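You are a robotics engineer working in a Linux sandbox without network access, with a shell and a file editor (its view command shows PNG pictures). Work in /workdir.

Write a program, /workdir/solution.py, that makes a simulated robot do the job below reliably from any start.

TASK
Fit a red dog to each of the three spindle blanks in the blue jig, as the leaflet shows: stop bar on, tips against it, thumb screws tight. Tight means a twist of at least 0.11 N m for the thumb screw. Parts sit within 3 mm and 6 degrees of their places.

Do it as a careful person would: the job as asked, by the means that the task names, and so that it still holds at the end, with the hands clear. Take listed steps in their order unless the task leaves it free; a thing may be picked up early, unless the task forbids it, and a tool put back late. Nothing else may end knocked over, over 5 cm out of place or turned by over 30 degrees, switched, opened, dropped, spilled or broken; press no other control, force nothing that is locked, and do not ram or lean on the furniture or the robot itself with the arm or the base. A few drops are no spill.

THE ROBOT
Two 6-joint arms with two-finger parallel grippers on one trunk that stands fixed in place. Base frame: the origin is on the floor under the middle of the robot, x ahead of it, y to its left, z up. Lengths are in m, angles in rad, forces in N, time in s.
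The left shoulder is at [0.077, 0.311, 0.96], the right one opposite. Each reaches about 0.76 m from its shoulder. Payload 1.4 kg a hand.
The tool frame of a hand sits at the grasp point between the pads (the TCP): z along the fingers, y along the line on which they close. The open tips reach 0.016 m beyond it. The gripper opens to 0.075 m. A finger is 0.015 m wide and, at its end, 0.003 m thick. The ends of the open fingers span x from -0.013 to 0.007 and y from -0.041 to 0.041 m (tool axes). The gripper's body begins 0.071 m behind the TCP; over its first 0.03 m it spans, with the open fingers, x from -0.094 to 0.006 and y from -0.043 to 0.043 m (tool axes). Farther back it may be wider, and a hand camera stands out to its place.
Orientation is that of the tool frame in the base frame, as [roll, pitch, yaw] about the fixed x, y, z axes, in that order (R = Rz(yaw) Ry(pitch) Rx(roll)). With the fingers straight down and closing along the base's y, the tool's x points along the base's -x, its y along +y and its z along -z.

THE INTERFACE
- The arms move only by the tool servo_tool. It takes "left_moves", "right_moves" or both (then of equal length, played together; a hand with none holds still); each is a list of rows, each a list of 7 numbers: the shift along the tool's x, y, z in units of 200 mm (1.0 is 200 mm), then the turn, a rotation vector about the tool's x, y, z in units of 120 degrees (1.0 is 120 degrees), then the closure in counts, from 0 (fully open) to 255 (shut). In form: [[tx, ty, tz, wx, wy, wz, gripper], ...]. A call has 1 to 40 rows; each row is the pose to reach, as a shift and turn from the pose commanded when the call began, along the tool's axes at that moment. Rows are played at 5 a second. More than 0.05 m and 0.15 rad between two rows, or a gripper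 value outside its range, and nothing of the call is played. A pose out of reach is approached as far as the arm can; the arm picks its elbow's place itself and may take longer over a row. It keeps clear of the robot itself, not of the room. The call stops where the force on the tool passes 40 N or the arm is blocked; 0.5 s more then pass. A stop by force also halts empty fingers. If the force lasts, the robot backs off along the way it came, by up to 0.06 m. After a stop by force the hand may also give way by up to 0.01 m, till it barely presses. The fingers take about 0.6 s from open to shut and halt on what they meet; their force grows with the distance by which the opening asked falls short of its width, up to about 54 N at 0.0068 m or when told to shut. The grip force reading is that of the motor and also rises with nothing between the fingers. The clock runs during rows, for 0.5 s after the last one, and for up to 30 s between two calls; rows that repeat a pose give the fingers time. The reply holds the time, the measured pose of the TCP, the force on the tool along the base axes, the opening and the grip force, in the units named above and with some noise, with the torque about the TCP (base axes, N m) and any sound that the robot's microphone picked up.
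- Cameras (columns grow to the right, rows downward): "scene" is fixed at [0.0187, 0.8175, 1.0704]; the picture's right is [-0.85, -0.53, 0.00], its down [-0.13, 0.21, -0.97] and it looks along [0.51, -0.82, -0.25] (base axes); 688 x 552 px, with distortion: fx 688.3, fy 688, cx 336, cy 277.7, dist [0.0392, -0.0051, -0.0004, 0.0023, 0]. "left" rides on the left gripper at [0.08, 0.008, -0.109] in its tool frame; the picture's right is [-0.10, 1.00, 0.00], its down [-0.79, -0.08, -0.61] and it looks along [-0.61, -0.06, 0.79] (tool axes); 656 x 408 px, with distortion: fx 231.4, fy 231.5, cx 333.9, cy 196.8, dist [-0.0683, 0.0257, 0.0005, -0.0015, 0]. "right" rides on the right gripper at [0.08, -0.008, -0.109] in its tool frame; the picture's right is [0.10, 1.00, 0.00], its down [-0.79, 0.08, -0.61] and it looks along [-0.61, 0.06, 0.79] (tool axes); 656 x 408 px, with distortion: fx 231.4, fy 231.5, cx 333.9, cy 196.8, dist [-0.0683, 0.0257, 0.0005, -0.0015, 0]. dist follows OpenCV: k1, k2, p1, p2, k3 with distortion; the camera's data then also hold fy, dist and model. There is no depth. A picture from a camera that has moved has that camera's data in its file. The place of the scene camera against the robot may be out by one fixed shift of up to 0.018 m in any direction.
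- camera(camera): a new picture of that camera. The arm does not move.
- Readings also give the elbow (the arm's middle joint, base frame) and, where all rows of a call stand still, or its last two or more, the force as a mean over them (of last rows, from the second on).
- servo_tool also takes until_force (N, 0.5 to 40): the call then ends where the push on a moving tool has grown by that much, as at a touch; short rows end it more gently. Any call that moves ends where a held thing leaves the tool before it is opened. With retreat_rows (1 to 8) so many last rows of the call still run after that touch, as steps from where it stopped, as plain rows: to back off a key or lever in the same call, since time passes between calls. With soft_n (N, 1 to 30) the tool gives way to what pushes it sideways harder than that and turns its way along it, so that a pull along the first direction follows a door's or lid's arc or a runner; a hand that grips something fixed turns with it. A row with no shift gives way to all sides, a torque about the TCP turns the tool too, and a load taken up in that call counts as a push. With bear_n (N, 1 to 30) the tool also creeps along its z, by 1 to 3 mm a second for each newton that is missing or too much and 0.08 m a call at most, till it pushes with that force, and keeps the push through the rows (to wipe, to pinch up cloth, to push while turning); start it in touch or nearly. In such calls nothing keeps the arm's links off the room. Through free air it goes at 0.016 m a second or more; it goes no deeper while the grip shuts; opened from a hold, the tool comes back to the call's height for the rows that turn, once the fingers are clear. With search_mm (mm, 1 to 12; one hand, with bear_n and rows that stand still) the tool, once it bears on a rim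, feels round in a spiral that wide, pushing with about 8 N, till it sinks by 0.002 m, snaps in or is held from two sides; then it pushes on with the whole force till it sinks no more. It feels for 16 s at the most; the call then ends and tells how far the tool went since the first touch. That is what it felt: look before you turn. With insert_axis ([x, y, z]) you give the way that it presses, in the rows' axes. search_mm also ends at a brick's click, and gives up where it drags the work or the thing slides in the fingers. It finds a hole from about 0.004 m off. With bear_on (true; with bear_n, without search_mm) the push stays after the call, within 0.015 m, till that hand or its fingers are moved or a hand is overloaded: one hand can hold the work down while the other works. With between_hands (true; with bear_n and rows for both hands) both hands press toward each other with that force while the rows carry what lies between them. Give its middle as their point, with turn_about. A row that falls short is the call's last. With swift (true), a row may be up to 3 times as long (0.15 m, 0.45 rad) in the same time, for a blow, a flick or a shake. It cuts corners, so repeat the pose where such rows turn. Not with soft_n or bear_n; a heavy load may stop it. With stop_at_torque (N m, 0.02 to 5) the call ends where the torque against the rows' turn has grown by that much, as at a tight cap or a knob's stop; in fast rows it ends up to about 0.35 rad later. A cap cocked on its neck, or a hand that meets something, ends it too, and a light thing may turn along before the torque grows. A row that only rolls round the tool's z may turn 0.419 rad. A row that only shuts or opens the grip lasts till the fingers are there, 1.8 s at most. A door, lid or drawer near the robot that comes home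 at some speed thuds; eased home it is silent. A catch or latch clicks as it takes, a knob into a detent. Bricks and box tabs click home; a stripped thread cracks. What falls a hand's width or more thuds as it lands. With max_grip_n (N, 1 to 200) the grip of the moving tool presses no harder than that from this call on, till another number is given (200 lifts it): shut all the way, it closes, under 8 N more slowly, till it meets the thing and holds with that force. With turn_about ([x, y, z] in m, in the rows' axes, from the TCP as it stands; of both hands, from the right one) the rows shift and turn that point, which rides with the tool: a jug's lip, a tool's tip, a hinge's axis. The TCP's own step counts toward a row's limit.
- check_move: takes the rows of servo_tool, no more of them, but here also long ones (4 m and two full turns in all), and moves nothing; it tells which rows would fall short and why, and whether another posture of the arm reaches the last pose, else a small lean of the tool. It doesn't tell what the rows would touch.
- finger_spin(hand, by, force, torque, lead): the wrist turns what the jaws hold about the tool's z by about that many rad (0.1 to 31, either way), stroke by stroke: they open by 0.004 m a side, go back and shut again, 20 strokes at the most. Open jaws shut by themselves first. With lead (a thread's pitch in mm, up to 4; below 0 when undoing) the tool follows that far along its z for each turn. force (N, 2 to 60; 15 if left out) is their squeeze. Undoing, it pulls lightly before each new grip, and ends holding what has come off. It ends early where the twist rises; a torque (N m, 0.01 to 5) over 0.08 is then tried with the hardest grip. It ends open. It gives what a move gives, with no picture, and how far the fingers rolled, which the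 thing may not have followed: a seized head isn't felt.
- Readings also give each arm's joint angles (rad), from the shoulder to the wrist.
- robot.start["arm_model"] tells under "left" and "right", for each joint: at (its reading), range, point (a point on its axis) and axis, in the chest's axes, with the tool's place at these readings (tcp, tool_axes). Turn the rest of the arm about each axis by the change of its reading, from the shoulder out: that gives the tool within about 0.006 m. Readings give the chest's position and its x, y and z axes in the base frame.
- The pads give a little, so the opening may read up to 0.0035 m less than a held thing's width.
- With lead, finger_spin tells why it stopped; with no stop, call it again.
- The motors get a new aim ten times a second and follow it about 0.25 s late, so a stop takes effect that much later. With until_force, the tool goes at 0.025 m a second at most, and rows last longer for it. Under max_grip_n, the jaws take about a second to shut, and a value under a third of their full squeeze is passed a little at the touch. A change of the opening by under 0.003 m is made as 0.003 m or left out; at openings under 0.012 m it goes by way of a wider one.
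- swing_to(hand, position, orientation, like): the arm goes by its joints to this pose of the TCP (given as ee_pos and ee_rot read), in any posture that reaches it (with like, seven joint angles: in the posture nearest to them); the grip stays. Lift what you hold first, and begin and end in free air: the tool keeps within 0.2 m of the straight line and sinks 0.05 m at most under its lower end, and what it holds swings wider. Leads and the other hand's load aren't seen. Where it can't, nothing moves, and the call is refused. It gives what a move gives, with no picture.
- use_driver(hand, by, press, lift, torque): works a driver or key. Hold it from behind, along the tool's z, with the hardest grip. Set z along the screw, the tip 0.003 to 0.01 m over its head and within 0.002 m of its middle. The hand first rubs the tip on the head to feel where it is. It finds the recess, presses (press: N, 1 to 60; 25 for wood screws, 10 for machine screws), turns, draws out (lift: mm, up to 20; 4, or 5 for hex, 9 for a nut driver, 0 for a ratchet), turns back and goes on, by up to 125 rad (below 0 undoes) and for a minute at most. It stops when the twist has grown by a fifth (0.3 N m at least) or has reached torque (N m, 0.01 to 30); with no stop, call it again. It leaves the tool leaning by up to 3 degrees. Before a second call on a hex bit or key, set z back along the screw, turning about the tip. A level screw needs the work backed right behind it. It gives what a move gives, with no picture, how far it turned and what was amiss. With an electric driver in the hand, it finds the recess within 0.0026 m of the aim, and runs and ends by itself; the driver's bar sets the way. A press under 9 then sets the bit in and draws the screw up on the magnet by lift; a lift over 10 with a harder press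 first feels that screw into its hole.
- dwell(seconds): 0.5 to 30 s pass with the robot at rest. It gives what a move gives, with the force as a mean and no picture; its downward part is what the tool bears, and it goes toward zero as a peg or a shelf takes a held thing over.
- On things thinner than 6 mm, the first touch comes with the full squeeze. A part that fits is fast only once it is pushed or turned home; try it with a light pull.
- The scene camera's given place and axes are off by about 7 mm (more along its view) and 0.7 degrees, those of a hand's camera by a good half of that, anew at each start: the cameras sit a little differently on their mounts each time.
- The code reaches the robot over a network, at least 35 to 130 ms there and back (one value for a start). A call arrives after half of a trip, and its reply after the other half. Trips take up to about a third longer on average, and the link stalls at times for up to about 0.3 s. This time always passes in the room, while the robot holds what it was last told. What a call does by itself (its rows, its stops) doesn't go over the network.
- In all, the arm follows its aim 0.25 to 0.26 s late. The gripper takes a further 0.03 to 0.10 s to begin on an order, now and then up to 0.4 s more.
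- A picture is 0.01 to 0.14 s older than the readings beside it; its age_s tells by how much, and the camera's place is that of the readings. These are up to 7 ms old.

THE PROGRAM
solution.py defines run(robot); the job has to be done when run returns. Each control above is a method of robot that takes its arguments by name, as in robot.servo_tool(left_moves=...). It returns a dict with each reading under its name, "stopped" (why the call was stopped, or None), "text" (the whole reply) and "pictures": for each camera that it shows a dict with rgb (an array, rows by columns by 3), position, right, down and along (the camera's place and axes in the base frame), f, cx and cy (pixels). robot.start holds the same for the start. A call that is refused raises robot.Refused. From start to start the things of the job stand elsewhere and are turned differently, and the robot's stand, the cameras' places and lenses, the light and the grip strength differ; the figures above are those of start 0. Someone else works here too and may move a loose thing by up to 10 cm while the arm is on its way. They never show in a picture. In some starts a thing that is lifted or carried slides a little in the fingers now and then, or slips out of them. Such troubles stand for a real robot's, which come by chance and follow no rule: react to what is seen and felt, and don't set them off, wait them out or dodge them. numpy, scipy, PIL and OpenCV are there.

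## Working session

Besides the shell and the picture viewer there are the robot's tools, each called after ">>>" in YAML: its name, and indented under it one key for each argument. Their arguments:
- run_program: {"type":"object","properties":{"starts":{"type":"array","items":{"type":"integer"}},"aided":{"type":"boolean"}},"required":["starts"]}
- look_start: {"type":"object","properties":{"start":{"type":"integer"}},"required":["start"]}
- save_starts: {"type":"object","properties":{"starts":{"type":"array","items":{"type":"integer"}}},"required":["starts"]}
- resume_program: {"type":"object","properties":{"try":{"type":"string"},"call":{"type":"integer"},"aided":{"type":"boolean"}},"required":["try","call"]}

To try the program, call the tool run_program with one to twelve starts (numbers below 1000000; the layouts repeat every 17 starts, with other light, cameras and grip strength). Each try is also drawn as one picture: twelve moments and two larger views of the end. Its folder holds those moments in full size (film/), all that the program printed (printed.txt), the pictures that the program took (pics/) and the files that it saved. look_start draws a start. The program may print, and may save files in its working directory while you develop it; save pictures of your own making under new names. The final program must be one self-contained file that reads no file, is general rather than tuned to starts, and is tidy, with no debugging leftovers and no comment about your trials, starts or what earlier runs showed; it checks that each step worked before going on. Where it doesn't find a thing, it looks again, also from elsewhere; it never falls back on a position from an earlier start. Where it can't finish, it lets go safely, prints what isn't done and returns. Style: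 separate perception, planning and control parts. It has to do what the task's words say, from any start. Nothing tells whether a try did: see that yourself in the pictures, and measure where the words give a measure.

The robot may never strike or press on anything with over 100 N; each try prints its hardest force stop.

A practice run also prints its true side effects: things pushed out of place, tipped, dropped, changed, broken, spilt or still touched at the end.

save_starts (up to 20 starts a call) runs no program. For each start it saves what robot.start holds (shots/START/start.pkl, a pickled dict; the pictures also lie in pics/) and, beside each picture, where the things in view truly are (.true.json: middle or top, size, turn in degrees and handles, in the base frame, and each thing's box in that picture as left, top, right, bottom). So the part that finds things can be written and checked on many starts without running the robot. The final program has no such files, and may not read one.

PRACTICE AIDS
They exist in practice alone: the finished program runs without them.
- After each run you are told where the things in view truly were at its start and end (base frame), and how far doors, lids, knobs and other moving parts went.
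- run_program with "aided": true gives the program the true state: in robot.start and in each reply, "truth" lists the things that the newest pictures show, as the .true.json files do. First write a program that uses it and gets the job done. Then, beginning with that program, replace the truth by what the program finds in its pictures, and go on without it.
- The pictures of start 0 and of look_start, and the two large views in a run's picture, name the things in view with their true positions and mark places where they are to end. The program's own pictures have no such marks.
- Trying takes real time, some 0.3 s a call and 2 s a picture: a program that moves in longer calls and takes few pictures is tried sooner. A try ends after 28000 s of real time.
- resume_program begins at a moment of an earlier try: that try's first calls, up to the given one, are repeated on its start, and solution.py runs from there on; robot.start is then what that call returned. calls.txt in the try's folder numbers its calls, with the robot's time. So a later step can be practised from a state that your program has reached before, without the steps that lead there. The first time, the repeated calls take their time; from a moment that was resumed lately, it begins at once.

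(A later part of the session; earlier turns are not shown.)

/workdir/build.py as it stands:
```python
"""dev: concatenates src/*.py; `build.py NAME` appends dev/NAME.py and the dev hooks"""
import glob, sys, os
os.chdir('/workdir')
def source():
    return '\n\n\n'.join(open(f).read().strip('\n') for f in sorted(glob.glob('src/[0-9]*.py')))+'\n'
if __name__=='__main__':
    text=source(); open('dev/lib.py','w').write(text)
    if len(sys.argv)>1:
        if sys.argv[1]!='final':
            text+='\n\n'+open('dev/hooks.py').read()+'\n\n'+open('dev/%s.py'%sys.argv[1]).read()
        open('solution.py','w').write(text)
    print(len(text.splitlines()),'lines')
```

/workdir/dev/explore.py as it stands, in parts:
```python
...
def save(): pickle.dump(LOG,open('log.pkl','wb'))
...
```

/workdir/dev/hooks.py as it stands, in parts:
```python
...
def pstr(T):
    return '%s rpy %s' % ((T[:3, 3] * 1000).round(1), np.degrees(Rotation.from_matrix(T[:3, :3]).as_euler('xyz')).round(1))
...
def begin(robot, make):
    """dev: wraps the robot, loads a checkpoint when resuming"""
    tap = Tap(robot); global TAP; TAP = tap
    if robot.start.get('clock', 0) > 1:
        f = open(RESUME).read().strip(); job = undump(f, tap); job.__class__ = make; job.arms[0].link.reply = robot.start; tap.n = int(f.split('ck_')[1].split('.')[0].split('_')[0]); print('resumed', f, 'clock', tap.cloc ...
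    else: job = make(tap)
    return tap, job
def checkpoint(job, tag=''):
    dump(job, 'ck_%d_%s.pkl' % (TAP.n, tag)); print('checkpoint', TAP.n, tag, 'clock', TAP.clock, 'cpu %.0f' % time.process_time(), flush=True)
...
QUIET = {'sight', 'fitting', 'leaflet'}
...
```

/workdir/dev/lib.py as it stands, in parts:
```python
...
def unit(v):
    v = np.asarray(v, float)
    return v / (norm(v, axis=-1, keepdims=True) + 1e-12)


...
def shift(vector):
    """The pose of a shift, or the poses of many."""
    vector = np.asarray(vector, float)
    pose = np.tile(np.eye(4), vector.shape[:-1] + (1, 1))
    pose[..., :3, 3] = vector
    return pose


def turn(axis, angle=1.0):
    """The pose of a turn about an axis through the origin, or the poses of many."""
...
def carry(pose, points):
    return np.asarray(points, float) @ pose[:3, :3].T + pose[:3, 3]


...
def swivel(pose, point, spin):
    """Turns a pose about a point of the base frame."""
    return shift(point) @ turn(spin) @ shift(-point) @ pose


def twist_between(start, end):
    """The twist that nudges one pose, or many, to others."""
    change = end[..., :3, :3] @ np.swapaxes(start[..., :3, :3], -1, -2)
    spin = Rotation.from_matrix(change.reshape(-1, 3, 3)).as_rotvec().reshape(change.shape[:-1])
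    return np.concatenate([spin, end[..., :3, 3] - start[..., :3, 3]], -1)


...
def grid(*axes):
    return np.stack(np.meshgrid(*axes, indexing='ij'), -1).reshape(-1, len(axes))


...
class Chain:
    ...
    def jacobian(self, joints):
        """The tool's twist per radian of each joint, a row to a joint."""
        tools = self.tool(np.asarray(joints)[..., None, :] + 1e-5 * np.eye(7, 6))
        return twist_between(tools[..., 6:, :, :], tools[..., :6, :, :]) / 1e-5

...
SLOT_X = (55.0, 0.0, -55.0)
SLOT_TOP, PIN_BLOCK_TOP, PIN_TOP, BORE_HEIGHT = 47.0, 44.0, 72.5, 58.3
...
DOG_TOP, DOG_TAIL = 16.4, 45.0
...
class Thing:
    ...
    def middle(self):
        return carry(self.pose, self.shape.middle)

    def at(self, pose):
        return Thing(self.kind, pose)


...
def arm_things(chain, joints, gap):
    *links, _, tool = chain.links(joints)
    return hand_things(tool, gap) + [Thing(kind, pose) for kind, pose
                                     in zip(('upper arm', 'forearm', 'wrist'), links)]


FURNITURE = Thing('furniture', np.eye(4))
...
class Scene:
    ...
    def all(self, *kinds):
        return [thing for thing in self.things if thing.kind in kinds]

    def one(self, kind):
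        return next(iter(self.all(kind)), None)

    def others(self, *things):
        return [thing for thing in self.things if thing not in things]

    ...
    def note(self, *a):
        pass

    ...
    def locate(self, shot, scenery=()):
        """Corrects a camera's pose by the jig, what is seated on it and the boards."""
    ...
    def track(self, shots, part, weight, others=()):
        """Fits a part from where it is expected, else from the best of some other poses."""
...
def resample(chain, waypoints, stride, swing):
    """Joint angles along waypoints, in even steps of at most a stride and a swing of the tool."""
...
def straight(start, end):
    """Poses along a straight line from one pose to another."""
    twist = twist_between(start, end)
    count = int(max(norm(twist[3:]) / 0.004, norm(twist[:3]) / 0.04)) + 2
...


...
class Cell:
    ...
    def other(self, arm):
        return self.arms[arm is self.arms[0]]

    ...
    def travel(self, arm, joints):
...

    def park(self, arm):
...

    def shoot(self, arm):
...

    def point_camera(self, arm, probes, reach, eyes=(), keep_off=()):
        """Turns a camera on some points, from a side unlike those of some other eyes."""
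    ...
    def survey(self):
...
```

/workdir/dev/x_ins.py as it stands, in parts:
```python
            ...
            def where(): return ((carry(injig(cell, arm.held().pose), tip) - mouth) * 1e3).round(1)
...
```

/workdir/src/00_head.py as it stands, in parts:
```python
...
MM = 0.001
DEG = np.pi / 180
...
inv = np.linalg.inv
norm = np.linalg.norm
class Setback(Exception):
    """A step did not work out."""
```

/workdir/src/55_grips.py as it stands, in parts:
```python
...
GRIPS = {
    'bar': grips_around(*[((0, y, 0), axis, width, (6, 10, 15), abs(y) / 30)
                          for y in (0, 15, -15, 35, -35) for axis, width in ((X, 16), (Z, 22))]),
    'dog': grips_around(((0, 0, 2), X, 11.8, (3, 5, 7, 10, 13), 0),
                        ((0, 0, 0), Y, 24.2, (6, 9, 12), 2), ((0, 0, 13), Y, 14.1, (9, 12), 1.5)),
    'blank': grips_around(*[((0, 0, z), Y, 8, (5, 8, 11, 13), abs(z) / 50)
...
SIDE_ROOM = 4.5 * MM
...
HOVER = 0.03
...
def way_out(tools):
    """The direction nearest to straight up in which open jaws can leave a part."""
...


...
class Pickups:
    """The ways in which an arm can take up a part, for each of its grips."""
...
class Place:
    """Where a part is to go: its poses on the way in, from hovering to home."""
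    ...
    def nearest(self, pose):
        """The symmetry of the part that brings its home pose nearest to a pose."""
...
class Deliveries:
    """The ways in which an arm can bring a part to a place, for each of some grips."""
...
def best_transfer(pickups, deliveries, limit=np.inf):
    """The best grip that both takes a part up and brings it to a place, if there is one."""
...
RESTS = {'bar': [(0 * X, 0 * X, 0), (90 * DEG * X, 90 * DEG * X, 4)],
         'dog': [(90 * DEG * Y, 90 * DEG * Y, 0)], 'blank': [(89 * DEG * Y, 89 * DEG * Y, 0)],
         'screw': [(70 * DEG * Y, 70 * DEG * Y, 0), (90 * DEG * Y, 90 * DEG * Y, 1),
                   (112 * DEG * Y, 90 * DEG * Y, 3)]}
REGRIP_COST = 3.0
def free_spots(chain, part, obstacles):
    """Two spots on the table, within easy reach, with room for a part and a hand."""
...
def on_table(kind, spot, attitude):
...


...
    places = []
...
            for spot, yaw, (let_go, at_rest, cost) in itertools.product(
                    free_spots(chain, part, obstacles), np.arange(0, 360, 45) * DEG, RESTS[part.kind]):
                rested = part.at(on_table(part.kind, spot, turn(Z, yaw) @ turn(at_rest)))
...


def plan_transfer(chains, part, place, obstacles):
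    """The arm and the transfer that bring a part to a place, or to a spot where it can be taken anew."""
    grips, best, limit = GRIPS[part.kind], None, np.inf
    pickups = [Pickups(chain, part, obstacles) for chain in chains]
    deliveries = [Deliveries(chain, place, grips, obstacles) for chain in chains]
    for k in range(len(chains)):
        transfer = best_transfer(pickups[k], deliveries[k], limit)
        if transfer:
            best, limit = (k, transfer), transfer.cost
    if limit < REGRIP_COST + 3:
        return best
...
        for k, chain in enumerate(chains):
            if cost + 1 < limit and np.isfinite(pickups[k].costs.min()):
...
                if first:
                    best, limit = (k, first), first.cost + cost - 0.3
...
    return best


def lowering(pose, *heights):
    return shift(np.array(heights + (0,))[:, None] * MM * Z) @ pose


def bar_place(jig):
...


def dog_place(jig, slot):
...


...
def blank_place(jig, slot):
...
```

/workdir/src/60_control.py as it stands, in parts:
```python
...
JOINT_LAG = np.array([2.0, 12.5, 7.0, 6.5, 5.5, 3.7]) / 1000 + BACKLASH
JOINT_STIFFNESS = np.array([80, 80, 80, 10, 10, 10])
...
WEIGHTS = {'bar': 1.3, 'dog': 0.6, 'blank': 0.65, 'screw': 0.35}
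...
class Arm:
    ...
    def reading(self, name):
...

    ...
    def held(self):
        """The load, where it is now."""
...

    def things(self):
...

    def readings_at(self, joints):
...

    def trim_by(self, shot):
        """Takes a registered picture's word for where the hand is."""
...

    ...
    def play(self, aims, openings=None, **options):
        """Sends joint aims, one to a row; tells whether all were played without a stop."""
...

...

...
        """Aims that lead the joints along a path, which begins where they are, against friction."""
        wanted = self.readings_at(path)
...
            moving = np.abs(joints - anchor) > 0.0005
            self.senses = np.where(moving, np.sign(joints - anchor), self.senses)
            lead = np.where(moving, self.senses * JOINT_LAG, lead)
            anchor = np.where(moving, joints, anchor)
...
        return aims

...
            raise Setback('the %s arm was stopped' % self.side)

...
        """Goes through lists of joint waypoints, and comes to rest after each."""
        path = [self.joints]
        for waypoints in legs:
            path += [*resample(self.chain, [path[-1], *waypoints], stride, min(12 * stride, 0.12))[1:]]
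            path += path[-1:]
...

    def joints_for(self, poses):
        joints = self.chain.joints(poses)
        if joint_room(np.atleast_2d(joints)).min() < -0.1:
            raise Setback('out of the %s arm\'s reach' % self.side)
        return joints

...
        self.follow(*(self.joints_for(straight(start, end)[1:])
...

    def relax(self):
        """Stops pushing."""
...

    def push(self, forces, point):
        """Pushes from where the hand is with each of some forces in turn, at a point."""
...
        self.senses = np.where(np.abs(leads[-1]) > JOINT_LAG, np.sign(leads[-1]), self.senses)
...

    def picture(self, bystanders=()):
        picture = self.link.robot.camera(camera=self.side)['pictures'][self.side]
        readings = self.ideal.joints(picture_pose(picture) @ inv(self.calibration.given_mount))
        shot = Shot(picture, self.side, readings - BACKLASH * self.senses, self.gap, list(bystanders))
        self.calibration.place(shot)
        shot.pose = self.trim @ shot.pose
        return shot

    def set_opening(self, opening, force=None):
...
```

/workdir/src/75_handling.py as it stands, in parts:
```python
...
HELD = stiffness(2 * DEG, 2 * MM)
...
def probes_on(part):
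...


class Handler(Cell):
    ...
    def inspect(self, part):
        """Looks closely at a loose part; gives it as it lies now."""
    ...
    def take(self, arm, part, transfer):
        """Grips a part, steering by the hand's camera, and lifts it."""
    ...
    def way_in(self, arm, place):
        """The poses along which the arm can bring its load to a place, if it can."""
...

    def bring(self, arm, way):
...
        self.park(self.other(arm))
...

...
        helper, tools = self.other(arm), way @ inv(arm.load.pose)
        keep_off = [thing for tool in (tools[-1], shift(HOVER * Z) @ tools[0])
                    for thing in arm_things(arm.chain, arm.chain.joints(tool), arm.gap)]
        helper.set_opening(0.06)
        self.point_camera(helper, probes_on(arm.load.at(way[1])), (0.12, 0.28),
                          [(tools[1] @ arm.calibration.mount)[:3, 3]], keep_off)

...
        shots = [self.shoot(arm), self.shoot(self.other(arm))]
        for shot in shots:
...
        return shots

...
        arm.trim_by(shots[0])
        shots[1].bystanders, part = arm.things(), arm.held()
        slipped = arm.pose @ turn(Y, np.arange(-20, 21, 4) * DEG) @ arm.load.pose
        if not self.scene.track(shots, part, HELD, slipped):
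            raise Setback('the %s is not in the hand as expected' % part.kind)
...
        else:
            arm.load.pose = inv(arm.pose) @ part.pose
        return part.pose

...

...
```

>>> resume_program:
  try: "016_start0"
  call: 171

```text
start 0: the program ran to its end; ended at 449 s after 78 calls; force stops 0; side effects: carrier is still touched; picture: runs/025_start0/film.png
truly, at the start (base frame, m): stop bar middle [0.605, 0.275, 0.761], turned -4.0 degrees; carrier dog middle [0.54, 0.34, 0.784], turned -94.0 degrees; spindle blank middle [0.517, -0.192, 0.77], turned 147.0 degrees; carrier dog middle [0.535, 0.28, 0.784], turned -94.0 degrees; spindle blank middle [0.565, -0.206, 0.77], turned 73.0 degrees; carrier dog middle [0.531, 0.221, 0.784], turned -94.0 degrees; spindle blank middle [0.613, -0.22, 0.77], turned 0.0 degrees; thumb screw middle [0.421, 0.458, 0.751], turned 104.0 degrees; thumb screw middle [0.38, 0.369, 0.751], turned -44.0 degrees; thumb screw middle [0.383, 0.175, 0.751], turned -163.0 degrees; dog board middle [0.535, 0.28, 0.763], turned -94.0 degrees
truly, at the end (base frame, m): stop bar middle [0.54, 0.114, 0.795], turned 90.0 degrees; carrier dog middle [0.54, 0.34, 0.784], turned -94.0 degrees; spindle blank middle [0.517, -0.192, 0.77], turned 147.0 degrees; carrier dog middle [0.592, 0.085, 0.825], turned -89.0 degrees; spindle blank middle [0.565, -0.206, 0.77], turned 73.0 degrees; carrier dog middle [0.531, 0.221, 0.784], turned -94.0 degrees; spindle blank middle [0.613, -0.22, 0.77], turned 0.0 degrees; thumb screw middle [0.421, 0.458, 0.751], turned 104.0 degrees; thumb screw middle [0.38, 0.369, 0.751], turned -44.0 degrees; thumb screw middle [0.383, 0.175, 0.751], turned -163.0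 degrees; dog fitting leaflet middle [0.8, 0.161, 0.873], turned -79.0 degrees; dog board middle [0.535, 0.28, 0.763], turned -94.0 degrees; blank board middle [0.565, -0.206, 0.755], turned -107.0 degrees
resumed /workdir/runs/016_start0/ck_171_doghover.pkl clock 335.7
(-1, 1) hover [ 2.4 -2.4 11.2] [ 3.9 -4.  12.9] landed [ 1.7 -3.3 -0.4] swept [-1.1  0.5 -3.5] seen [-0.1  0.3 -2.2] [-4.7 -3.6  0.3] F [ 1.5 -1.8  2.8] q 1.22
(-1, -1) hover [ 3.3  2.  12.4] [ 1.9  3.  10.4] landed [4.  1.7 0.1] swept [-1.  -3.2 -3.4] seen [-0.3  0.1 -2.6] [ 4.4 -4.  -0.2] F [3.3 2.3 1.9] q 1.08
(-1, 1) hover [ 3.  -2.9 12.7] [ 2.5 -7.2 12.2] landed [ 3.7 -4.3  0. ] swept [-2.   0.8 -3.2] seen [-0.3  0.7 -1.5] [-4.2 -4.4  0. ] F [-0.1 -2.9  2.3] q 1.24
(-1, -1) hover [0.8 2.6 8.9] [-0.9  3.6  6.6] landed [ 1.2  2.9 -0.9] swept [-2.2 -3.8 -2.3] seen [-0.9 -0.6 -1.1] [ 4.7 -4.6 -0.1] F [2.4 2.  2.9] q 1.1
(-1, 1) hover [ 3.2 -3.1 12.6] [ 2.5 -6.8 12.4] landed [ 2.5 -3.8  0.1] swept [-1.3  0.7 -3.9] seen [ 0.1  0.1 -2.9] [-4.3 -4.3  0.3] F [ 2.3 -2.4  1.5] q 1.23
(-1, -1) hover [ 3.1  2.6 11.6] [ 1.6  3.5 10.2] landed [3.4 1.8 0.3] swept [-0.8 -3.4 -4. ] seen [ 0.1  0.1 -3. ] [ 4.6 -4.9 -0. ] F [2.3 1.9 2.3] q 1.06
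(-1, 1) hover [ 2.8 -2.4 11.6] [ 2.3 -6.5 11.2] landed [ 4.9 -3.7  0.4] swept [-1.4  1.1 -2.6] seen [-0.4  0.7 -1.3] [-4.  -4.   0.2] F [ 1.3 -2.9  2.2] q 1.2
(-1, -1) hover [ 3.4  1.9 11.7] [ 2.2  3.2 10. ] landed [3.7 1.5 0.3] swept [-1.1 -3.2 -3.5] seen [-0.2  0.2 -3. ] [ 4.9 -3.6 -0.4] F [3.4 2.2 1.5] q 1.02
Traceback (most recent call last):
  File "solution.py", line 2194, in run
    cell.bring(arm, way)
    ~~~~~~~~~~^^^^^^^^^^
  File "solution.py", line 2058, in bring
    self.travel(arm, arm.joints_for(tools[0]))
    ~~~~~~~~~~~^^^^^^^^^^^^^^^^^^^^^^^^^^^^^^^
  File "solution.py", line 1890, in travel
    route = self.mover(arm).route(arm.joints, joints)
  File "solution.py", line 1340, in route
    raise Setback('no clear path')
job_state.Setback: no clear path
```

```bash
cd /workdir; python3 - <<'E'
s=open('src/60_control.py').read()
old=s[s.index("    def load_lead("):s.index("    def joints_for(")]
s=s.replace(old,'''    def force_lead(self, joints, force=0.0, lever=np.zeros(3)):
        """How far the aim must lead the soft joints to bear the load and push at a lever's end."""
        force = np.ones(3) * force
        wrench = np.concatenate([np.cross(lever, force), force], -1)
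        wrench[..., 5] += WEIGHTS[self.load.kind] if self.load else 0.0
        return (self.chain.jacobian(joints) @ wrench[..., None])[..., 0] / JOINT_STIFFNESS

    def leading(self, path, force):
        """Aims that lead the joints along a path, which begins where they are, against friction."""
        wanted = self.readings_at(path)
        pushes = self.force_lead(path, force)
        lead, anchor, aims = np.clip(self.aim - wanted[0] - pushes[0], -JOINT_LAG, JOINT_LAG), wanted[0], []
        for joints, push in zip(wanted[1:], pushes[1:]):
            moving = np.abs(joints - anchor) > 0.0005
            self.senses = np.where(moving, np.sign(joints - anchor), self.senses)
            lead = np.where(moving, self.senses * JOINT_LAG, lead)
            anchor = np.where(moving, joints, anchor)
            aims.append(anchor + lead + push)
        return aims

    def obey(self, aims, **options):
        if not self.play(aims, **options):
            raise Setback('the %s arm was stopped' % self.side)

    def follow(self, *legs, stride=0.035, force=0.0):
        """Goes through lists of joint waypoints, and comes to rest after each."""
        path = [self.joints]
        for waypoints in legs:
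            path += [*resample(self.chain, [path[-1], *waypoints], stride, min(12 * stride, 0.12))[1:]]
            path += path[-1:]
        self.obey(self.leading(np.array(path), force))

''')
old=s[s.index("    def glide("):s.index("    def picture(")]
s=s.replace(old,'''    def glide(self, *poses, stride=0.006, force=0.0):
        """Goes from tool pose to tool pose in straight lines, pushing with a force."""
        self.follow(*(self.joints_for(straight(start, end)[1:])
                      for start, end in zip((self.pose, *poses), poses)), stride=stride, force=force)

    def relax(self):
        """Stops pushing."""
        self.play([self.readings + self.force_lead(self.joints)] * 2)

    def push(self, forces, point):
        """Pushes from where the hand is with each of some forces in turn, at a point."""
        bearing = self.force_lead(self.joints)
        leads = self.force_lead(self.joints, np.array(forces), point - self.pose[:3, 3]) - bearing
        aims = self.readings + bearing + leads + JOINT_LAG * np.tanh(leads / JOINT_LAG)
        self.senses = np.where(np.abs(leads[-1]) > JOINT_LAG, np.sign(leads[-1]), self.senses)
        self.obey(aims)

''')
open('src/60_control.py','w').write(s)

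s=open('src/55_grips.py').read()
old=s[s.index("def plan_transfer("):s.index("def lowering(")]
s=s.replace(old,'''def staging_places(chains, part, deliveries, obstacles, limit=np.inf):
    """Places on the table from which a part can be taken anew, with their costs, the best first."""
    places = []
    for chain, onward in zip(chains, deliveries):
        if np.isfinite(onward.costs.min()):
            for spot, yaw, (let_go, at_rest, cost) in itertools.product(
                    free_spots(chain, part, obstacles), np.arange(0, 360, 45) * DEG, RESTS[part.kind]):
                rested = part.at(on_table(part.kind, spot, turn(Z, yaw) @ turn(at_rest)))
                second = best_transfer(Pickups(chain, rested, obstacles), onward, limit - cost)
                pose = on_table(part.kind, spot, turn(Z, yaw) @ turn(let_go))
                places.append((cost + REGRIP_COST + (second.cost if second else 3 * REGRIP_COST),
                               Place(part.kind, lowering(pose, 30))))
    return sorted(places, key=lambda entry: entry[0])


def plan_transfer(chains, part, place, obstacles):
    """The arm and the transfer that bring a part to a place, or to a spot where it can be taken anew."""
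    grips, best, limit = GRIPS[part.kind], None, np.inf
    pickups = [Pickups(chain, part, obstacles) for chain in chains]
    deliveries = [Deliveries(chain, place, grips, obstacles) for chain in chains]
    for k in range(len(chains)):
        transfer = best_transfer(pickups[k], deliveries[k], limit)
        if transfer:
            best, limit = (k, transfer), transfer.cost
    if limit < REGRIP_COST + 3:
        return best
    for cost, aside in staging_places(chains, part, deliveries, obstacles, limit):
        for k, chain in enumerate(chains):
            if cost + 1 < limit and np.isfinite(pickups[k].costs.min()):
                first = best_transfer(pickups[k], Deliveries(chain, aside, grips, obstacles), limit - cost)
                if first:
                    best, limit = (k, first), first.cost + cost - 0.3
    if best is None:
        raise Setback('there is no way to grip the %s' % part.kind)
    return best


''')
open('src/55_grips.py','w').write(s)

s=open('src/75_handling.py').read()
old=s[s.index("    def bring("):]
s=s.replace(old,'''    def bring(self, arm, way):
        """Carries the load to the start of its way in."""
        self.park(self.other(arm))
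        self.travel(arm, arm.joints_for(way[0] @ inv(arm.load.pose)))

    def watch(self, arm, way):
        """Has the other camera watch the load on its way in, if it can."""
        helper, tools = self.other(arm), way @ inv(arm.load.pose)
        keep_off = [thing for tool in (tools[-1], shift(HOVER * Z) @ tools[0])
                    for thing in arm_things(arm.chain, arm.chain.joints(tool), arm.gap)]
        helper.set_opening(0.06)
        self.point_camera(helper, probes_on(arm.load.at(way[1])), (0.12, 0.28),
                          [(tools[1] @ arm.calibration.mount)[:3, 3]], keep_off)

    def both_shots(self, arm):
        """Pictures of both cameras, the arm's own first, placed by the jig."""
        shots = [self.shoot(arm), self.shoot(self.other(arm))]
        for shot in shots:
            self.scene.locate(shot, [arm.held()] if arm.load else [])
        return shots

    def observe(self, arm, pressing=False):
        """Measures the load against the jig; unless the hand is bent by pressing, steers by that."""
        shots, trim = self.both_shots(arm), arm.trim
        arm.trim_by(shots[0])
        shots[1].bystanders, part = arm.things(), arm.held()
        slipped = arm.pose @ turn(Y, np.arange(-20, 21, 4) * DEG) @ arm.load.pose
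        if not self.scene.track(shots, part, HELD, slipped):
            raise Setback('the %s is not in the hand as expected' % part.kind)
        if pressing:
            arm.trim = trim
        else:
            arm.load.pose = inv(arm.pose) @ part.pose
        return part.pose

    def move_load(self, arm, *poses, stride=0.004, force=0.0):
        arm.glide(*(pose @ inv(arm.load.pose) for pose in poses), stride=stride, force=force)

    def let_go(self, arm):
        """Opens the jaws a little and draws them off the part; gives the part."""
        part = arm.held()
        self.scene.things.append(part)
        arm.load = None
        arm.relax()
        arm.set_opening(arm.gap + SIDE_ROOM + MM)
        arm.glide(shift(HOVER * way_out(arm.pose)) @ arm.pose)
        return part

    def set_aside(self, arm, places):
        """Lays the load on the table at the first of some places that the hold allows."""
        for place in places:
            way = self.way_in(arm, place)
            if way is not None:
                self.bring(arm, way)
                self.move_load(arm, way[-1], force=-Z)
                self.let_go(arm)
                return
        raise Setback('the %s cannot be laid down' % arm.load.kind)
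''')
open('src/75_handling.py','w').write(s)
E
cat > src/80_fitting.py <<'E'
# ======================================================================================
# Fitting: bar, dogs and blanks into the jig
# ======================================================================================

LEAN = 7 * DEG
DOG_TIP = -DOG_TAIL * MM * Z


def raised(pose, height):
    return shift(height * MM * Z) @ pose


class Fitter(Handler):
    """Seats held parts. Each method begins at the start of a way in, with the other camera on it."""

    def seat_bar(self, arm, way):
        """Lowers the bar over the chamfered pins."""
        entry, bias = raised(way[-1], PIN_TOP - PIN_BLOCK_TOP), np.zeros(3)
        for _ in range(5):
            self.move_load(arm, raised(entry, 18), shift(bias) @ raised(entry, 10))
            self.observe(arm)
            self.move_load(arm, shift(bias) @ raised(entry, -6), stride=0.003)
            miss = self.observe(arm, pressing=True)[:3, 3] - entry[:3, 3]
            self.scene.note('bar miss', miss * 1e3)
            if miss[2] < -3.5 * MM:
                self.move_load(arm, raised(way[-1], -1), force=-2 * Z)
                return
            bias[:2] -= 0.5 * miss[:2]
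        raise Setback('the bar does not go on the pins')

    def feel_in(self, arm, entry, tip, directions, short, snug):
        """Lands a tip leaning, short of a hole, and drags it on until its low edge has dropped in.

        entry is the part's pose with the tip in the hole's mouth.
        """
        mouth = carry(entry, tip)
        for direction in directions:
            leaning = shift(-short * direction) @ swivel(entry, mouth, LEAN * np.cross(Z, direction))
            self.move_load(arm, raised(leaning, 20), raised(leaning, 11))
            self.observe(arm)
            self.move_load(arm, raised(leaning, -1.5), stride=0.003)
            arm.push([drag * direction - 2 * Z for drag in (0, 1, 1.5, 2, 2.5, 3, 3.5, 3.5)],
                     carry(arm.held().pose, tip))
            miss = carry(self.observe(arm, pressing=True), tip) - mouth
            self.scene.note('tip miss', miss * 1e3, arm.joints)
            if miss[2] < -0.8 * MM and norm(miss[:2]) < snug:
                return
            arm.relax()
        raise Setback('the %s does not find its hole' % arm.load.kind)

    def seat_dog(self, arm, way):
        entry = raised(way[-1], SLOT_TOP - BORE_HEIGHT + DOG_TAIL)
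        corners = unit(grid((-1, 1), (-1, 1), [0])) @ self.scene.one('jig').pose[:3, :3].T
        inward = sorted(corners, key=lambda corner: corner @ (entry - arm.chain.base)[:3, 3])
        self.feel_in(arm, entry, DOG_TIP, inward[:2] * 2, 3 * MM, 1.6 * MM)
        self.move_load(arm, raised(entry, -5), raised(way[-1], -1), stride=0.003, force=-2.5 * Z)
        self.scene.note('dog down', twist_between(way[-1], arm.held().pose), arm.reading('force'))

    def seat_blank(self, arm, way):
        """Lays the blank in its notches and slides it through the dog up to the bar."""
        laid, ahead = way[-2], -way[-1][:3, 2]
        self.move_load(arm, raised(laid, 20), raised(laid, 11))
        self.observe(arm)
        self.move_load(arm, raised(laid, -1), stride=0.003, force=-Z)
        self.scene.note('laid', twist_between(laid, self.observe(arm, pressing=True)))
        self.move_load(arm, way[-1], stride=0.002, force=2 * ahead - 2 * Z)
        self.scene.note('slid', twist_between(way[-1], self.observe(arm, pressing=True)), arm.reading('force'))

    def confirm(self, arm, part, place):
        """Whether a part that has been let go sits in its place; if so it is marked as seated."""
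        home = place.pose @ place.nearest(part.pose)
        if not self.scene.track(self.both_shots(arm), part, HELD, [home]):
            self.scene.things.remove(part)
            return False
        error = twist_between(place.pose @ place.nearest(part.pose), part.pose)
        self.scene.note('confirm', part.kind, error)
        part.seated = bool(norm(error[3:]) < 1.5 * MM and norm(error[:3]) < 3.5 * DEG)
        return part.seated
E
cat > src/90_job.py <<'E'
# ======================================================================================
# The job
# ======================================================================================

ATTEMPTS = 8


class Job(Fitter):
    """Works through the steps of the leaflet, and starts a step over after a setback."""

    def loose(self, kind):
        return [part for part in self.scene.all(kind) if not part.seated]

    def fetch(self, place):
        """Takes up a part for a place; gives the arm and its way in, or None after a change of grip."""
        chains = [arm.calibration.chain for arm in self.arms]
        arm = next((arm for arm in self.arms if arm.load), None)
        if arm is None:
            if not self.loose(place.kind):
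                raise Setback('no %s was found' % place.kind)
            part = self.inspect(min(self.loose(place.kind), key=lambda part: -part.middle[2]))
            k, transfer = plan_transfer(chains, part, place, self.scene.others(part) + [FURNITURE])
            arm = self.arms[k]
            self.scene.note('plan', arm.side, transfer.cost, transfer.place is place, pstr(transfer.grip), arm.chain.joints(transfer.tool))
            self.take(arm, part, transfer)
            planned = [] if transfer.place is place else [transfer.place]
        else:
            planned = []
        way = self.way_in(arm, place)
        if way is not None:
            return arm, way

        def places():
            yield from planned
            obstacles = self.scene.things + [FURNITURE]
            deliveries = [Deliveries(chain, place, GRIPS[place.kind], obstacles) for chain in chains]
            for _, aside in staging_places(chains, arm.held(), deliveries, obstacles):
                yield aside

        self.set_aside(arm, places())
        return None

    def fit(self, place, seat):
        for _ in range(ATTEMPTS):
            fetched = self.fetch(place)
            if fetched:
                arm, way = fetched
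                self.bring(arm, way)
                self.watch(arm, way)
                checkpoint(self, 'held')
                seat(arm, way)
                part = self.let_go(arm)
                if self.confirm(arm, part, place):
                    return part
        raise Setback('the %s could not be fitted' % place.kind)
E
cat > dev/x_all.py <<'E'
def run(robot):
    tap, job = begin(robot, Job); QUIET.add('locate')
    try:
        if not job.scene.things: job.survey(); checkpoint(job, 'survey')
        jig = job.scene.one('jig')
        steps = [(bar_place(jig), job.seat_bar)] + [(dog_place(jig, s), job.seat_dog) for s in SLOT_X] + [(blank_place(jig, s), job.seat_blank) for s in SLOT_X]
        for place, seat in steps[sum(t.seated for t in job.scene.things):]:
            job.fit(place, seat); checkpoint(job, place.kind)
    except Exception: traceback.print_exc(file=sys.stdout); checkpoint(job, 'fail')
E
python3 build.py x_all
```

```text
2367 lines
```

>>> run_program:
  starts: [0,5]

```text
start 0: the program ran to its end; ended at 358 s after 147 calls; force stops 0; side effects: carrier is still touched; picture: runs/026_start0/film.png
truly, at the start (base frame, m): stop bar middle [0.605, 0.275, 0.761], turned -4.0 degrees; carrier dog middle [0.54, 0.34, 0.784], turned -94.0 degrees; spindle blank middle [0.517, -0.192, 0.77], turned 147.0 degrees; carrier dog middle [0.535, 0.28, 0.784], turned -94.0 degrees; spindle blank middle [0.565, -0.206, 0.77], turned 73.0 degrees; carrier dog middle [0.531, 0.221, 0.784], turned -94.0 degrees; spindle blank middle [0.613, -0.22, 0.77], turned 0.0 degrees; thumb screw middle [0.421, 0.458, 0.751], turned 104.0 degrees; thumb screw middle [0.38, 0.369, 0.751], turned -44.0 degrees; thumb screw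 middle [0.383, 0.175, 0.751], turned -163.0 degrees; dog board middle [0.535, 0.28, 0.763], turned -94.0 degrees
truly, at the end (base frame, m): stop bar middle [0.54, 0.114, 0.795], turned -90.0 degrees; carrier dog middle [0.595, 0.088, 0.785], turned -89.0 degrees; spindle blank middle [0.517, -0.192, 0.77], turned 147.0 degrees; carrier dog middle [0.534, 0.281, 0.831], turned -94.0 degrees; spindle blank middle [0.565, -0.206, 0.77], turned 73.0 degrees; carrier dog middle [0.531, 0.221, 0.784], turned -94.0 degrees; spindle blank middle [0.613, -0.22, 0.77], turned 0.0 degrees; thumb screw middle [0.421, 0.458, 0.751], turned 104.0 degrees; thumb screw middle [0.38, 0.369, 0.751], turned -44.0 degrees; thumb screw middle [0.383, 0.175, 0.751], turned -163.0 degrees; dog board middle [0.535, 0.28, 0.763], turned -94.0 degrees; dog fitting leaflet middle [0.8, 0.161, 0.873], turned -79.0 degrees
567.75]
#74 track bar ((1 275)) rot [0.33 0.39 0.11] mm [ 0.19 -0.3  -0.36]
#76 track bar ((0.99 241)) rot [0.01 0.07 0.02] mm [ 0.1  -0.17  0.06]
#78 gap 0.0155 0.016
#80 hold ((1 114) (1 114) (0.57 190) (0.62 206)) rot [-1.17 -0.18 -0.04] mm [-0.   -0.05  0.69]
checkpoint 84 held clock 219.4 cpu 92
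#87 track bar ((0.94 377)) rot [ 0.35  0.47 -0.1 ] mm [-0.31  0.2   0.47]
#90 track bar ((0.96 363)) rot [-0.05 -0.   -0.12] mm [-0.12  0.09 -0.21]
#90 bar miss [ 0.    0.57 -4.65]
#96 track bar ((0.99 395)) rot [ 0.05 -0.14 -0.1 ] mm [0.31 0.09 0.5 ]
#96 confirm bar rot [ 0.04 -0.02 -0.08] mm [ 0.24 -0.01  0.17]
checkpoint 96 bar clock 230.9 cpu 94
#104 plan left 0.7393 True [-0.   3.1  8.3] rpy [180.  30.  90.] rot [ -7.38  36.13 103.79] mm [ 198.01 1462.2  -158.61]
#107 track dog ((0.87 112)) rot [ 1.15  0.14 -0.5 ] mm [ 0.01  0.31 -0.16]
#109 track dog ((0.95 102)) rot [-0.05  0.76  0.37] mm [-0.22 -0.23  0.16]
#111 gap 0.0117 0.0118
#113 hold ((0.84 147) (0.93 158) (0.99 159) (0.8 179)) rot [ 0.35 -1.7   0.91] mm [-3.18 -0.14  1.25]
checkpoint 117 held clock 304.5 cpu 130
#120 track dog ((0.93 282)) rot [-0.05  0.78 -0.14] mm [-1.31  0.43  0.45]
#124 track dog ((0.96 229)) rot [-0.16  0.09 -0.08] mm [-0.4  -0.22 -0.16]
#124 tip miss [ 0.32 -0.37 -6.74] rot [22.17 49.98 73.8 ] mm [ 458.98 1724.62  406.92]
#125 dog down rot [-0.03  0.01 -0.21] mm [ 0.42 -1.12  0.05] [0.  0.4 5. ]
#130 track dog ((0.95 228)) rot [0.76 0.51 0.59] mm [-0.55  1.42  1.04]
#130 confirm dog rot [0.73 0.52 0.38] mm [-0.14  0.3   1.09]
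checkpoint 130 dog clock 319.5 cpu 131
#138 plan left 0.4727 True [ 0.  -1.7  8.8] rpy [180.  18. -90.] rot [ 1.4  44.55 85.41] mm [ 605.31 1557.43  -24.22]
#141 track dog ((0.9 206)) rot [-0.03  0.22 -0.95] mm [-0.02  0.21  0.19]
#143 track dog ((0.87 114)) rot [ 0.31 -0.18  0.25] mm [-0.18  0.06  0.1 ]
#145 gap 0.0117 0.0118
#147 hold ((0.92 167) (0.95 156) (0.91 151) (0.76 144)) rot [ 0.65 -4.07  1.38] mm [-0.15  0.05 -2.63]
Traceback (most recent call last):
  File "solution.py", line 2366, in run
    job.fit(place, seat); checkpoint(job, place.kind)
    ~~~~~~~^^^^^^^^^^^^^
  File "solution.py", line 2250, in fit
    fetched = self.fetch(place)
  File "solution.py", line 2245, in fetch
    self.set_aside(arm, places())
    ~~~~~~~~~~~~~~^^^^^^^^^^^^^^^
  File "solution.py", line 2123, in set_aside
    raise Setback('the %s cannot be laid down' % arm.load.kind)
job_state.Setback: the dog cannot be laid down
checkpoint 147 fail clock 357.7 cpu 144

start 5: the program ran to its end; ended at 612 s after 259 calls; force stops 0; side effects: raw spindle is still touched; picture: runs/026_start5/film.png
truly, at the start (base frame, m): stop bar middle [0.603, 0.409, 0.761], turned 136.0 degrees; carrier dog middle [0.504, 0.426, 0.784], turned -84.0 degrees; spindle blank middle [0.491, -0.168, 0.77], turned 168.0 degrees; carrier dog middle [0.51, 0.366, 0.784], turned -84.0 degrees; spindle blank middle [0.541, -0.165, 0.77], turned 94.0 degrees; carrier dog middle [0.516, 0.306, 0.784], turned -84.0 degrees; spindle blank middle [0.591, -0.161, 0.77], turned 21.0 degrees; thumb screw middle [0.324, 0.468, 0.751], turned 157.0 degrees; thumb screw middle [0.403, 0.38, 0.753], turned -124.0 degrees; thumb screw middle [0.485, 0.204, 0.751], turned -44.0 degrees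; dog board middle [0.51, 0.366, 0.763], turned -84.0 degrees; blank board middle [0.541, -0.165, 0.755], turned -86.0 degrees
truly, at the end (base frame, m): stop bar middle [0.54, 0.164, 0.795], turned 90.0 degrees; carrier dog middle [0.595, 0.138, 0.785], turned -90.0 degrees; spindle blank middle [0.494, -0.168, 0.77], turned 62.0 degrees; carrier dog middle [0.485, 0.138, 0.785], turned -89.0 degrees; spindle blank middle [0.595, 0.085, 0.798], turned -180.0 degrees; carrier dog middle [0.54, 0.138, 0.785], turned -88.0 degrees; spindle blank middle [0.532, 0.06, 0.83], turned 5.0 degrees; thumb screw middle [0.324, 0.468, 0.751], turned 157.0 degrees; thumb screw middle [0.403, 0.38, 0.753], turned -125.0 degrees; thumb screw middle [0.485, 0.204, 0.751], turned -44.0 degrees; blank board middle [0.544, -0.164, 0.755], turned -86.0 degrees; dog fitting leaflet middle [0.784, 0.111, 0.873], turned -94.0 degrees; dog board middle [0.51, 0.366, 0.763], turned -84.0 degrees
25 45.47 76.04] mm [ 802.43 1575.23  349.51]
#199 dog down rot [-0.02 -0.24 -0.01] mm [ 0.92 -0.39  0.15] [ 0.9 -1.   5.7]
#204 track dog ((0.88 321)) rot [ 0.07 -0.03 -0.05] mm [-0.89  0.25  0.61]
#204 confirm dog rot [ 0.05 -0.26 -0.06] mm [ 0.03 -0.15  0.76]
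checkpoint 204 dog clock 474.2 cpu 189
#212 plan left 1.496 True [ -6.9   0.  -11.1] rpy [ 0. 54.  0.] rot [47.1  71.71 55.21] mm [  80.97 1529.69 -898.55]
#216 track blank ((0.7 164) (0.84 172)) rot [0.53 0.02 0.21] mm [ 1.32 -5.62 -0.17]
#218 track blank ((0.75 186) (0.65 153)) rot [0.1 0.  0.2] mm [-0.41  0.43  0.47]
#220 gap 0.007 0.008
#222 hold ((0.88 78) (0.88 78) (0.81 75) (0.59 90)) rot [-0.03 -0.03 -0.04] mm [ 0.02 -0.09 -0.81]
checkpoint 226 held clock 551.6 cpu 226
#229 track blank ((0.87 177)) rot [-0.53  0.02 -0.33] mm [-0.25  1.1   1.75]
#232 track blank ((0.94 146)) rot [-0.93  0.03 -0.08] mm [ 0.55  1.03 -1.47]
#232 laid rot [-0.71  0.07 -0.01] mm [0.19 2.37 0.27]
#235 track blank ((0.87 135)) rot [-0.26  0.01 -0.24] mm [ 1.    1.42 -1.79]
#235 slid rot [-0.44  0.09 -0.52] mm [ 0.9   0.78 -0.38] [ 0.7 -1.7  2. ]
#240 track blank ((0.9 256)) rot [-0.4   0.02 -0.04] mm [ 0.56 -0.67  0.35]
#240 confirm blank rot [-0.34  0.01 -0.09] mm [ 0.57  0.62 -0.46]
checkpoint 240 blank clock 566.1 cpu 230
#248 plan right 1.442 True [11.   0.  -2.4] rpy [180. -72. 180.] rot [15.16 64.87 55.66] mm [  800.9   1448.37 -1262.28]
#251 track blank ((0.44 158) (0.55 156)) rot [-0.13  0.04  0.28] mm [ 1.35  6.16 -5.6 ]
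#253 track blank ((0.54 166) (0.44 108)) rot [-0.76  0.15  0.78] mm [-0.43  0.2   0.52]
#255 gap 0.007 0.008
#257 hold ((0.78 123) (0.78 127) (0.71 128) (0.75 129)) rot [-0.12  5.76 -0.32] mm [4.78 0.28 3.17]
Traceback (most recent call last):
  File "solution.py", line 2366, in run
    job.fit(place, seat); checkpoint(job, place.kind)
    ~~~~~~~^^^^^^^^^^^^^
  File "solution.py", line 2254, in fit
    self.watch(arm, way)
    ~~~~~~~~~~^^^^^^^^^^
  File "solution.py", line 2077, in watch
    self.point_camera(helper, probes_on(arm.load.at(way[1])), (0.12, 0.28),
    ~~~~~~~~~~~~~~~~~^^^^^^^^^^^^^^^^^^^^^^^^^^^^^^^^^^^^^^^^^^^^^^^^^^^^^^
  File "solution.py", line 1925, in point_camera
    raise Setback('no viewpoint for the %s camera' % arm.side)
job_state.Setback: no viewpoint for the left camera
checkpoint 259 fail clock 611.9 cpu 276
```

```bash
cd /workdir; grep -v track runs/026_start5/printed.txt | cut -c1-170 | head -60; python3 -c "
from PIL import Image
a=[Image.open('runs/026_start5/tr_%d.png'%n) for n in (216,218,251,253)]
W=Image.new('RGB',(1080,1080))
for i,x in enumerate(a): W.paste(x,(i%2*540,i//2*540))
W.save('/tmp/a.png')"
```

```text
checkpoint 64 survey clock 121.6 cpu 50
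#71 plan left 2.127 True [-0.   4.3 14.5] rpy [180.  24.  90.] rot [-9.51 64.01 57.58] mm [ 602.84 1682.9   609.86]
#78 gap 0.0154 0.016
#80 hold ((0.97 156) (0.96 142) (0.96 168) (0.64 177)) rot [ 0.03 -0.06  0.  ] mm [-0.62 -0.16 -1.11]
checkpoint 84 held clock 200.5 cpu 77
#90 bar miss [ 0.76  0.7  -1.7 ]
#96 bar miss [-0.02  0.   -5.75]
#102 confirm bar rot [ 1.18 -0.1   0.14] mm [-0.27 -0.06  0.21]
checkpoint 102 bar clock 217.9 cpu 80
#110 plan left 0.8234 True [-0.   3.8  7.9] rpy [180.  36.  90.] rot [-14.83  35.73 105.99] mm [  77.49 1453.03 -162.85]
#117 gap 0.0115 0.0118
#119 hold ((0.95 154) (0.93 138) (0.93 137) (0.84 185)) rot [ 0.74 -1.79  0.82] mm [-2.49 -0.25  2.06]
checkpoint 123 held clock 278.7 cpu 105
#130 tip miss [-0.36  0.41 -1.26] rot [19.29 49.75 74.17] mm [ 360.12 1718.25  316.63]
#131 dog down rot [ 0.12 -0.32 -0.24] mm [-0.05 -0.4   8.38] [-1.7  1.4  4.7]
#136 confirm dog rot [1.06 0.04 0.33] mm [0.03 0.09 0.98]
checkpoint 136 dog clock 294.1 cpu 107
#144 plan left 0.6046 True [-0.   2.4  8.6] rpy [180.  24.  90.] rot [ 1.92 42.03 90.48] mm [ 441.32 1620.87   94.57]
#151 gap 0.0115 0.0118
#153 hold ((0.97 167) (0.95 167) (0.97 166) (0.83 175)) rot [ 0.23 -1.21  0.52] mm [-2.42 -0.25  2.32]
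checkpoint 157 held clock 366.2 cpu 144
#164 tip miss [ 0.02 -0.57 -5.67] rot [19.7  47.   75.28] mm [ 577.4  1652.42  338.19]
#165 dog down rot [-0.06  0.04  0.04] mm [0.96 0.47 0.54] [-1.   0.2  5.2]
#170 confirm dog rot [0.59 0.17 0.96] mm [0.1  0.09 0.93]
checkpoint 170 dog clock 382.0 cpu 146
#178 plan left 0.4044 True [ 0.  -1.   8.9] rpy [-180.   12.  -90.] rot [-5.8  52.9  69.09] mm [ 841.27 1569.74  -32.7 ]
#185 gap 0.0115 0.0118
#187 hold ((0.69 169) (0.88 153) (0.89 156) (0.69 137)) rot [ 0.29 -2.27  1.  ] mm [-3.18 -0.19  1.87]
checkpoint 191 held clock 458.0 cpu 187
#198 tip miss [ 0.65 -0.39 -4.02] rot [20.25 45.47 76.04] mm [ 802.43 1575.23  349.51]
#199 dog down rot [-0.02 -0.24 -0.01] mm [ 0.92 -0.39  0.15] [ 0.9 -1.   5.7]
#204 confirm dog rot [ 0.05 -0.26 -0.06] mm [ 0.03 -0.15  0.76]
checkpoint 204 dog clock 474.2 cpu 189
#212 plan left 1.496 True [ -6.9   0.  -11.1] rpy [ 0. 54.  0.] rot [47.1  71.71 55.21] mm [  80.97 1529.69 -898.55]
#220 gap 0.007 0.008
#222 hold ((0.88 78) (0.88 78) (0.81 75) (0.59 90)) rot [-0.03 -0.03 -0.04] mm [ 0.02 -0.09 -0.81]
checkpoint 226 held clock 551.6 cpu 226
#232 laid rot [-0.71  0.07 -0.01] mm [0.19 2.37 0.27]
#235 slid rot [-0.44  0.09 -0.52] mm [ 0.9   0.78 -0.38] [ 0.7 -1.7  2. ]
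#240 confirm blank rot [-0.34  0.01 -0.09] mm [ 0.57  0.62 -0.46]
checkpoint 240 blank clock 566.1 cpu 230
#248 plan right 1.442 True [11.   0.  -2.4] rpy [180. -72. 180.] rot [15.16 64.87 55.66] mm [  800.9   1448.37 -1262.28]
#255 gap 0.007 0.008
#257 hold ((0.78 123) (0.78 127) (0.71 128) (0.75 129)) rot [-0.12  5.76 -0.32] mm [4.78 0.28 3.17]
Traceback (most recent call last):
  File "solution.py", line 2366, in run
    job.fit(place, seat); checkpoint(job, place.kind)
    ~~~~~~~^^^^^^^^^^^^^
  File "solution.py", line 2254, in fit
    self.watch(arm, way)
    ~~~~~~~~~~^^^^^^^^^^
  File "solution.py", line 2077, in watch
    self.point_camera(helper, probes_on(arm.load.at(way[1])), (0.12, 0.28),
    ~~~~~~~~~~~~~~~~~^^^^^^^^^^^^^^^^^^^^^^^^^^^^^^^^^^^^^^^^^^^^^^^^^^^^^^
  File "solution.py", line 1925, in point_camera
    raise Setback('no viewpoint for the %s camera' % arm.side)
job_state.Setback: no viewpoint for the left camera
checkpoint 259 fail clock 611.9 cpu 276
```

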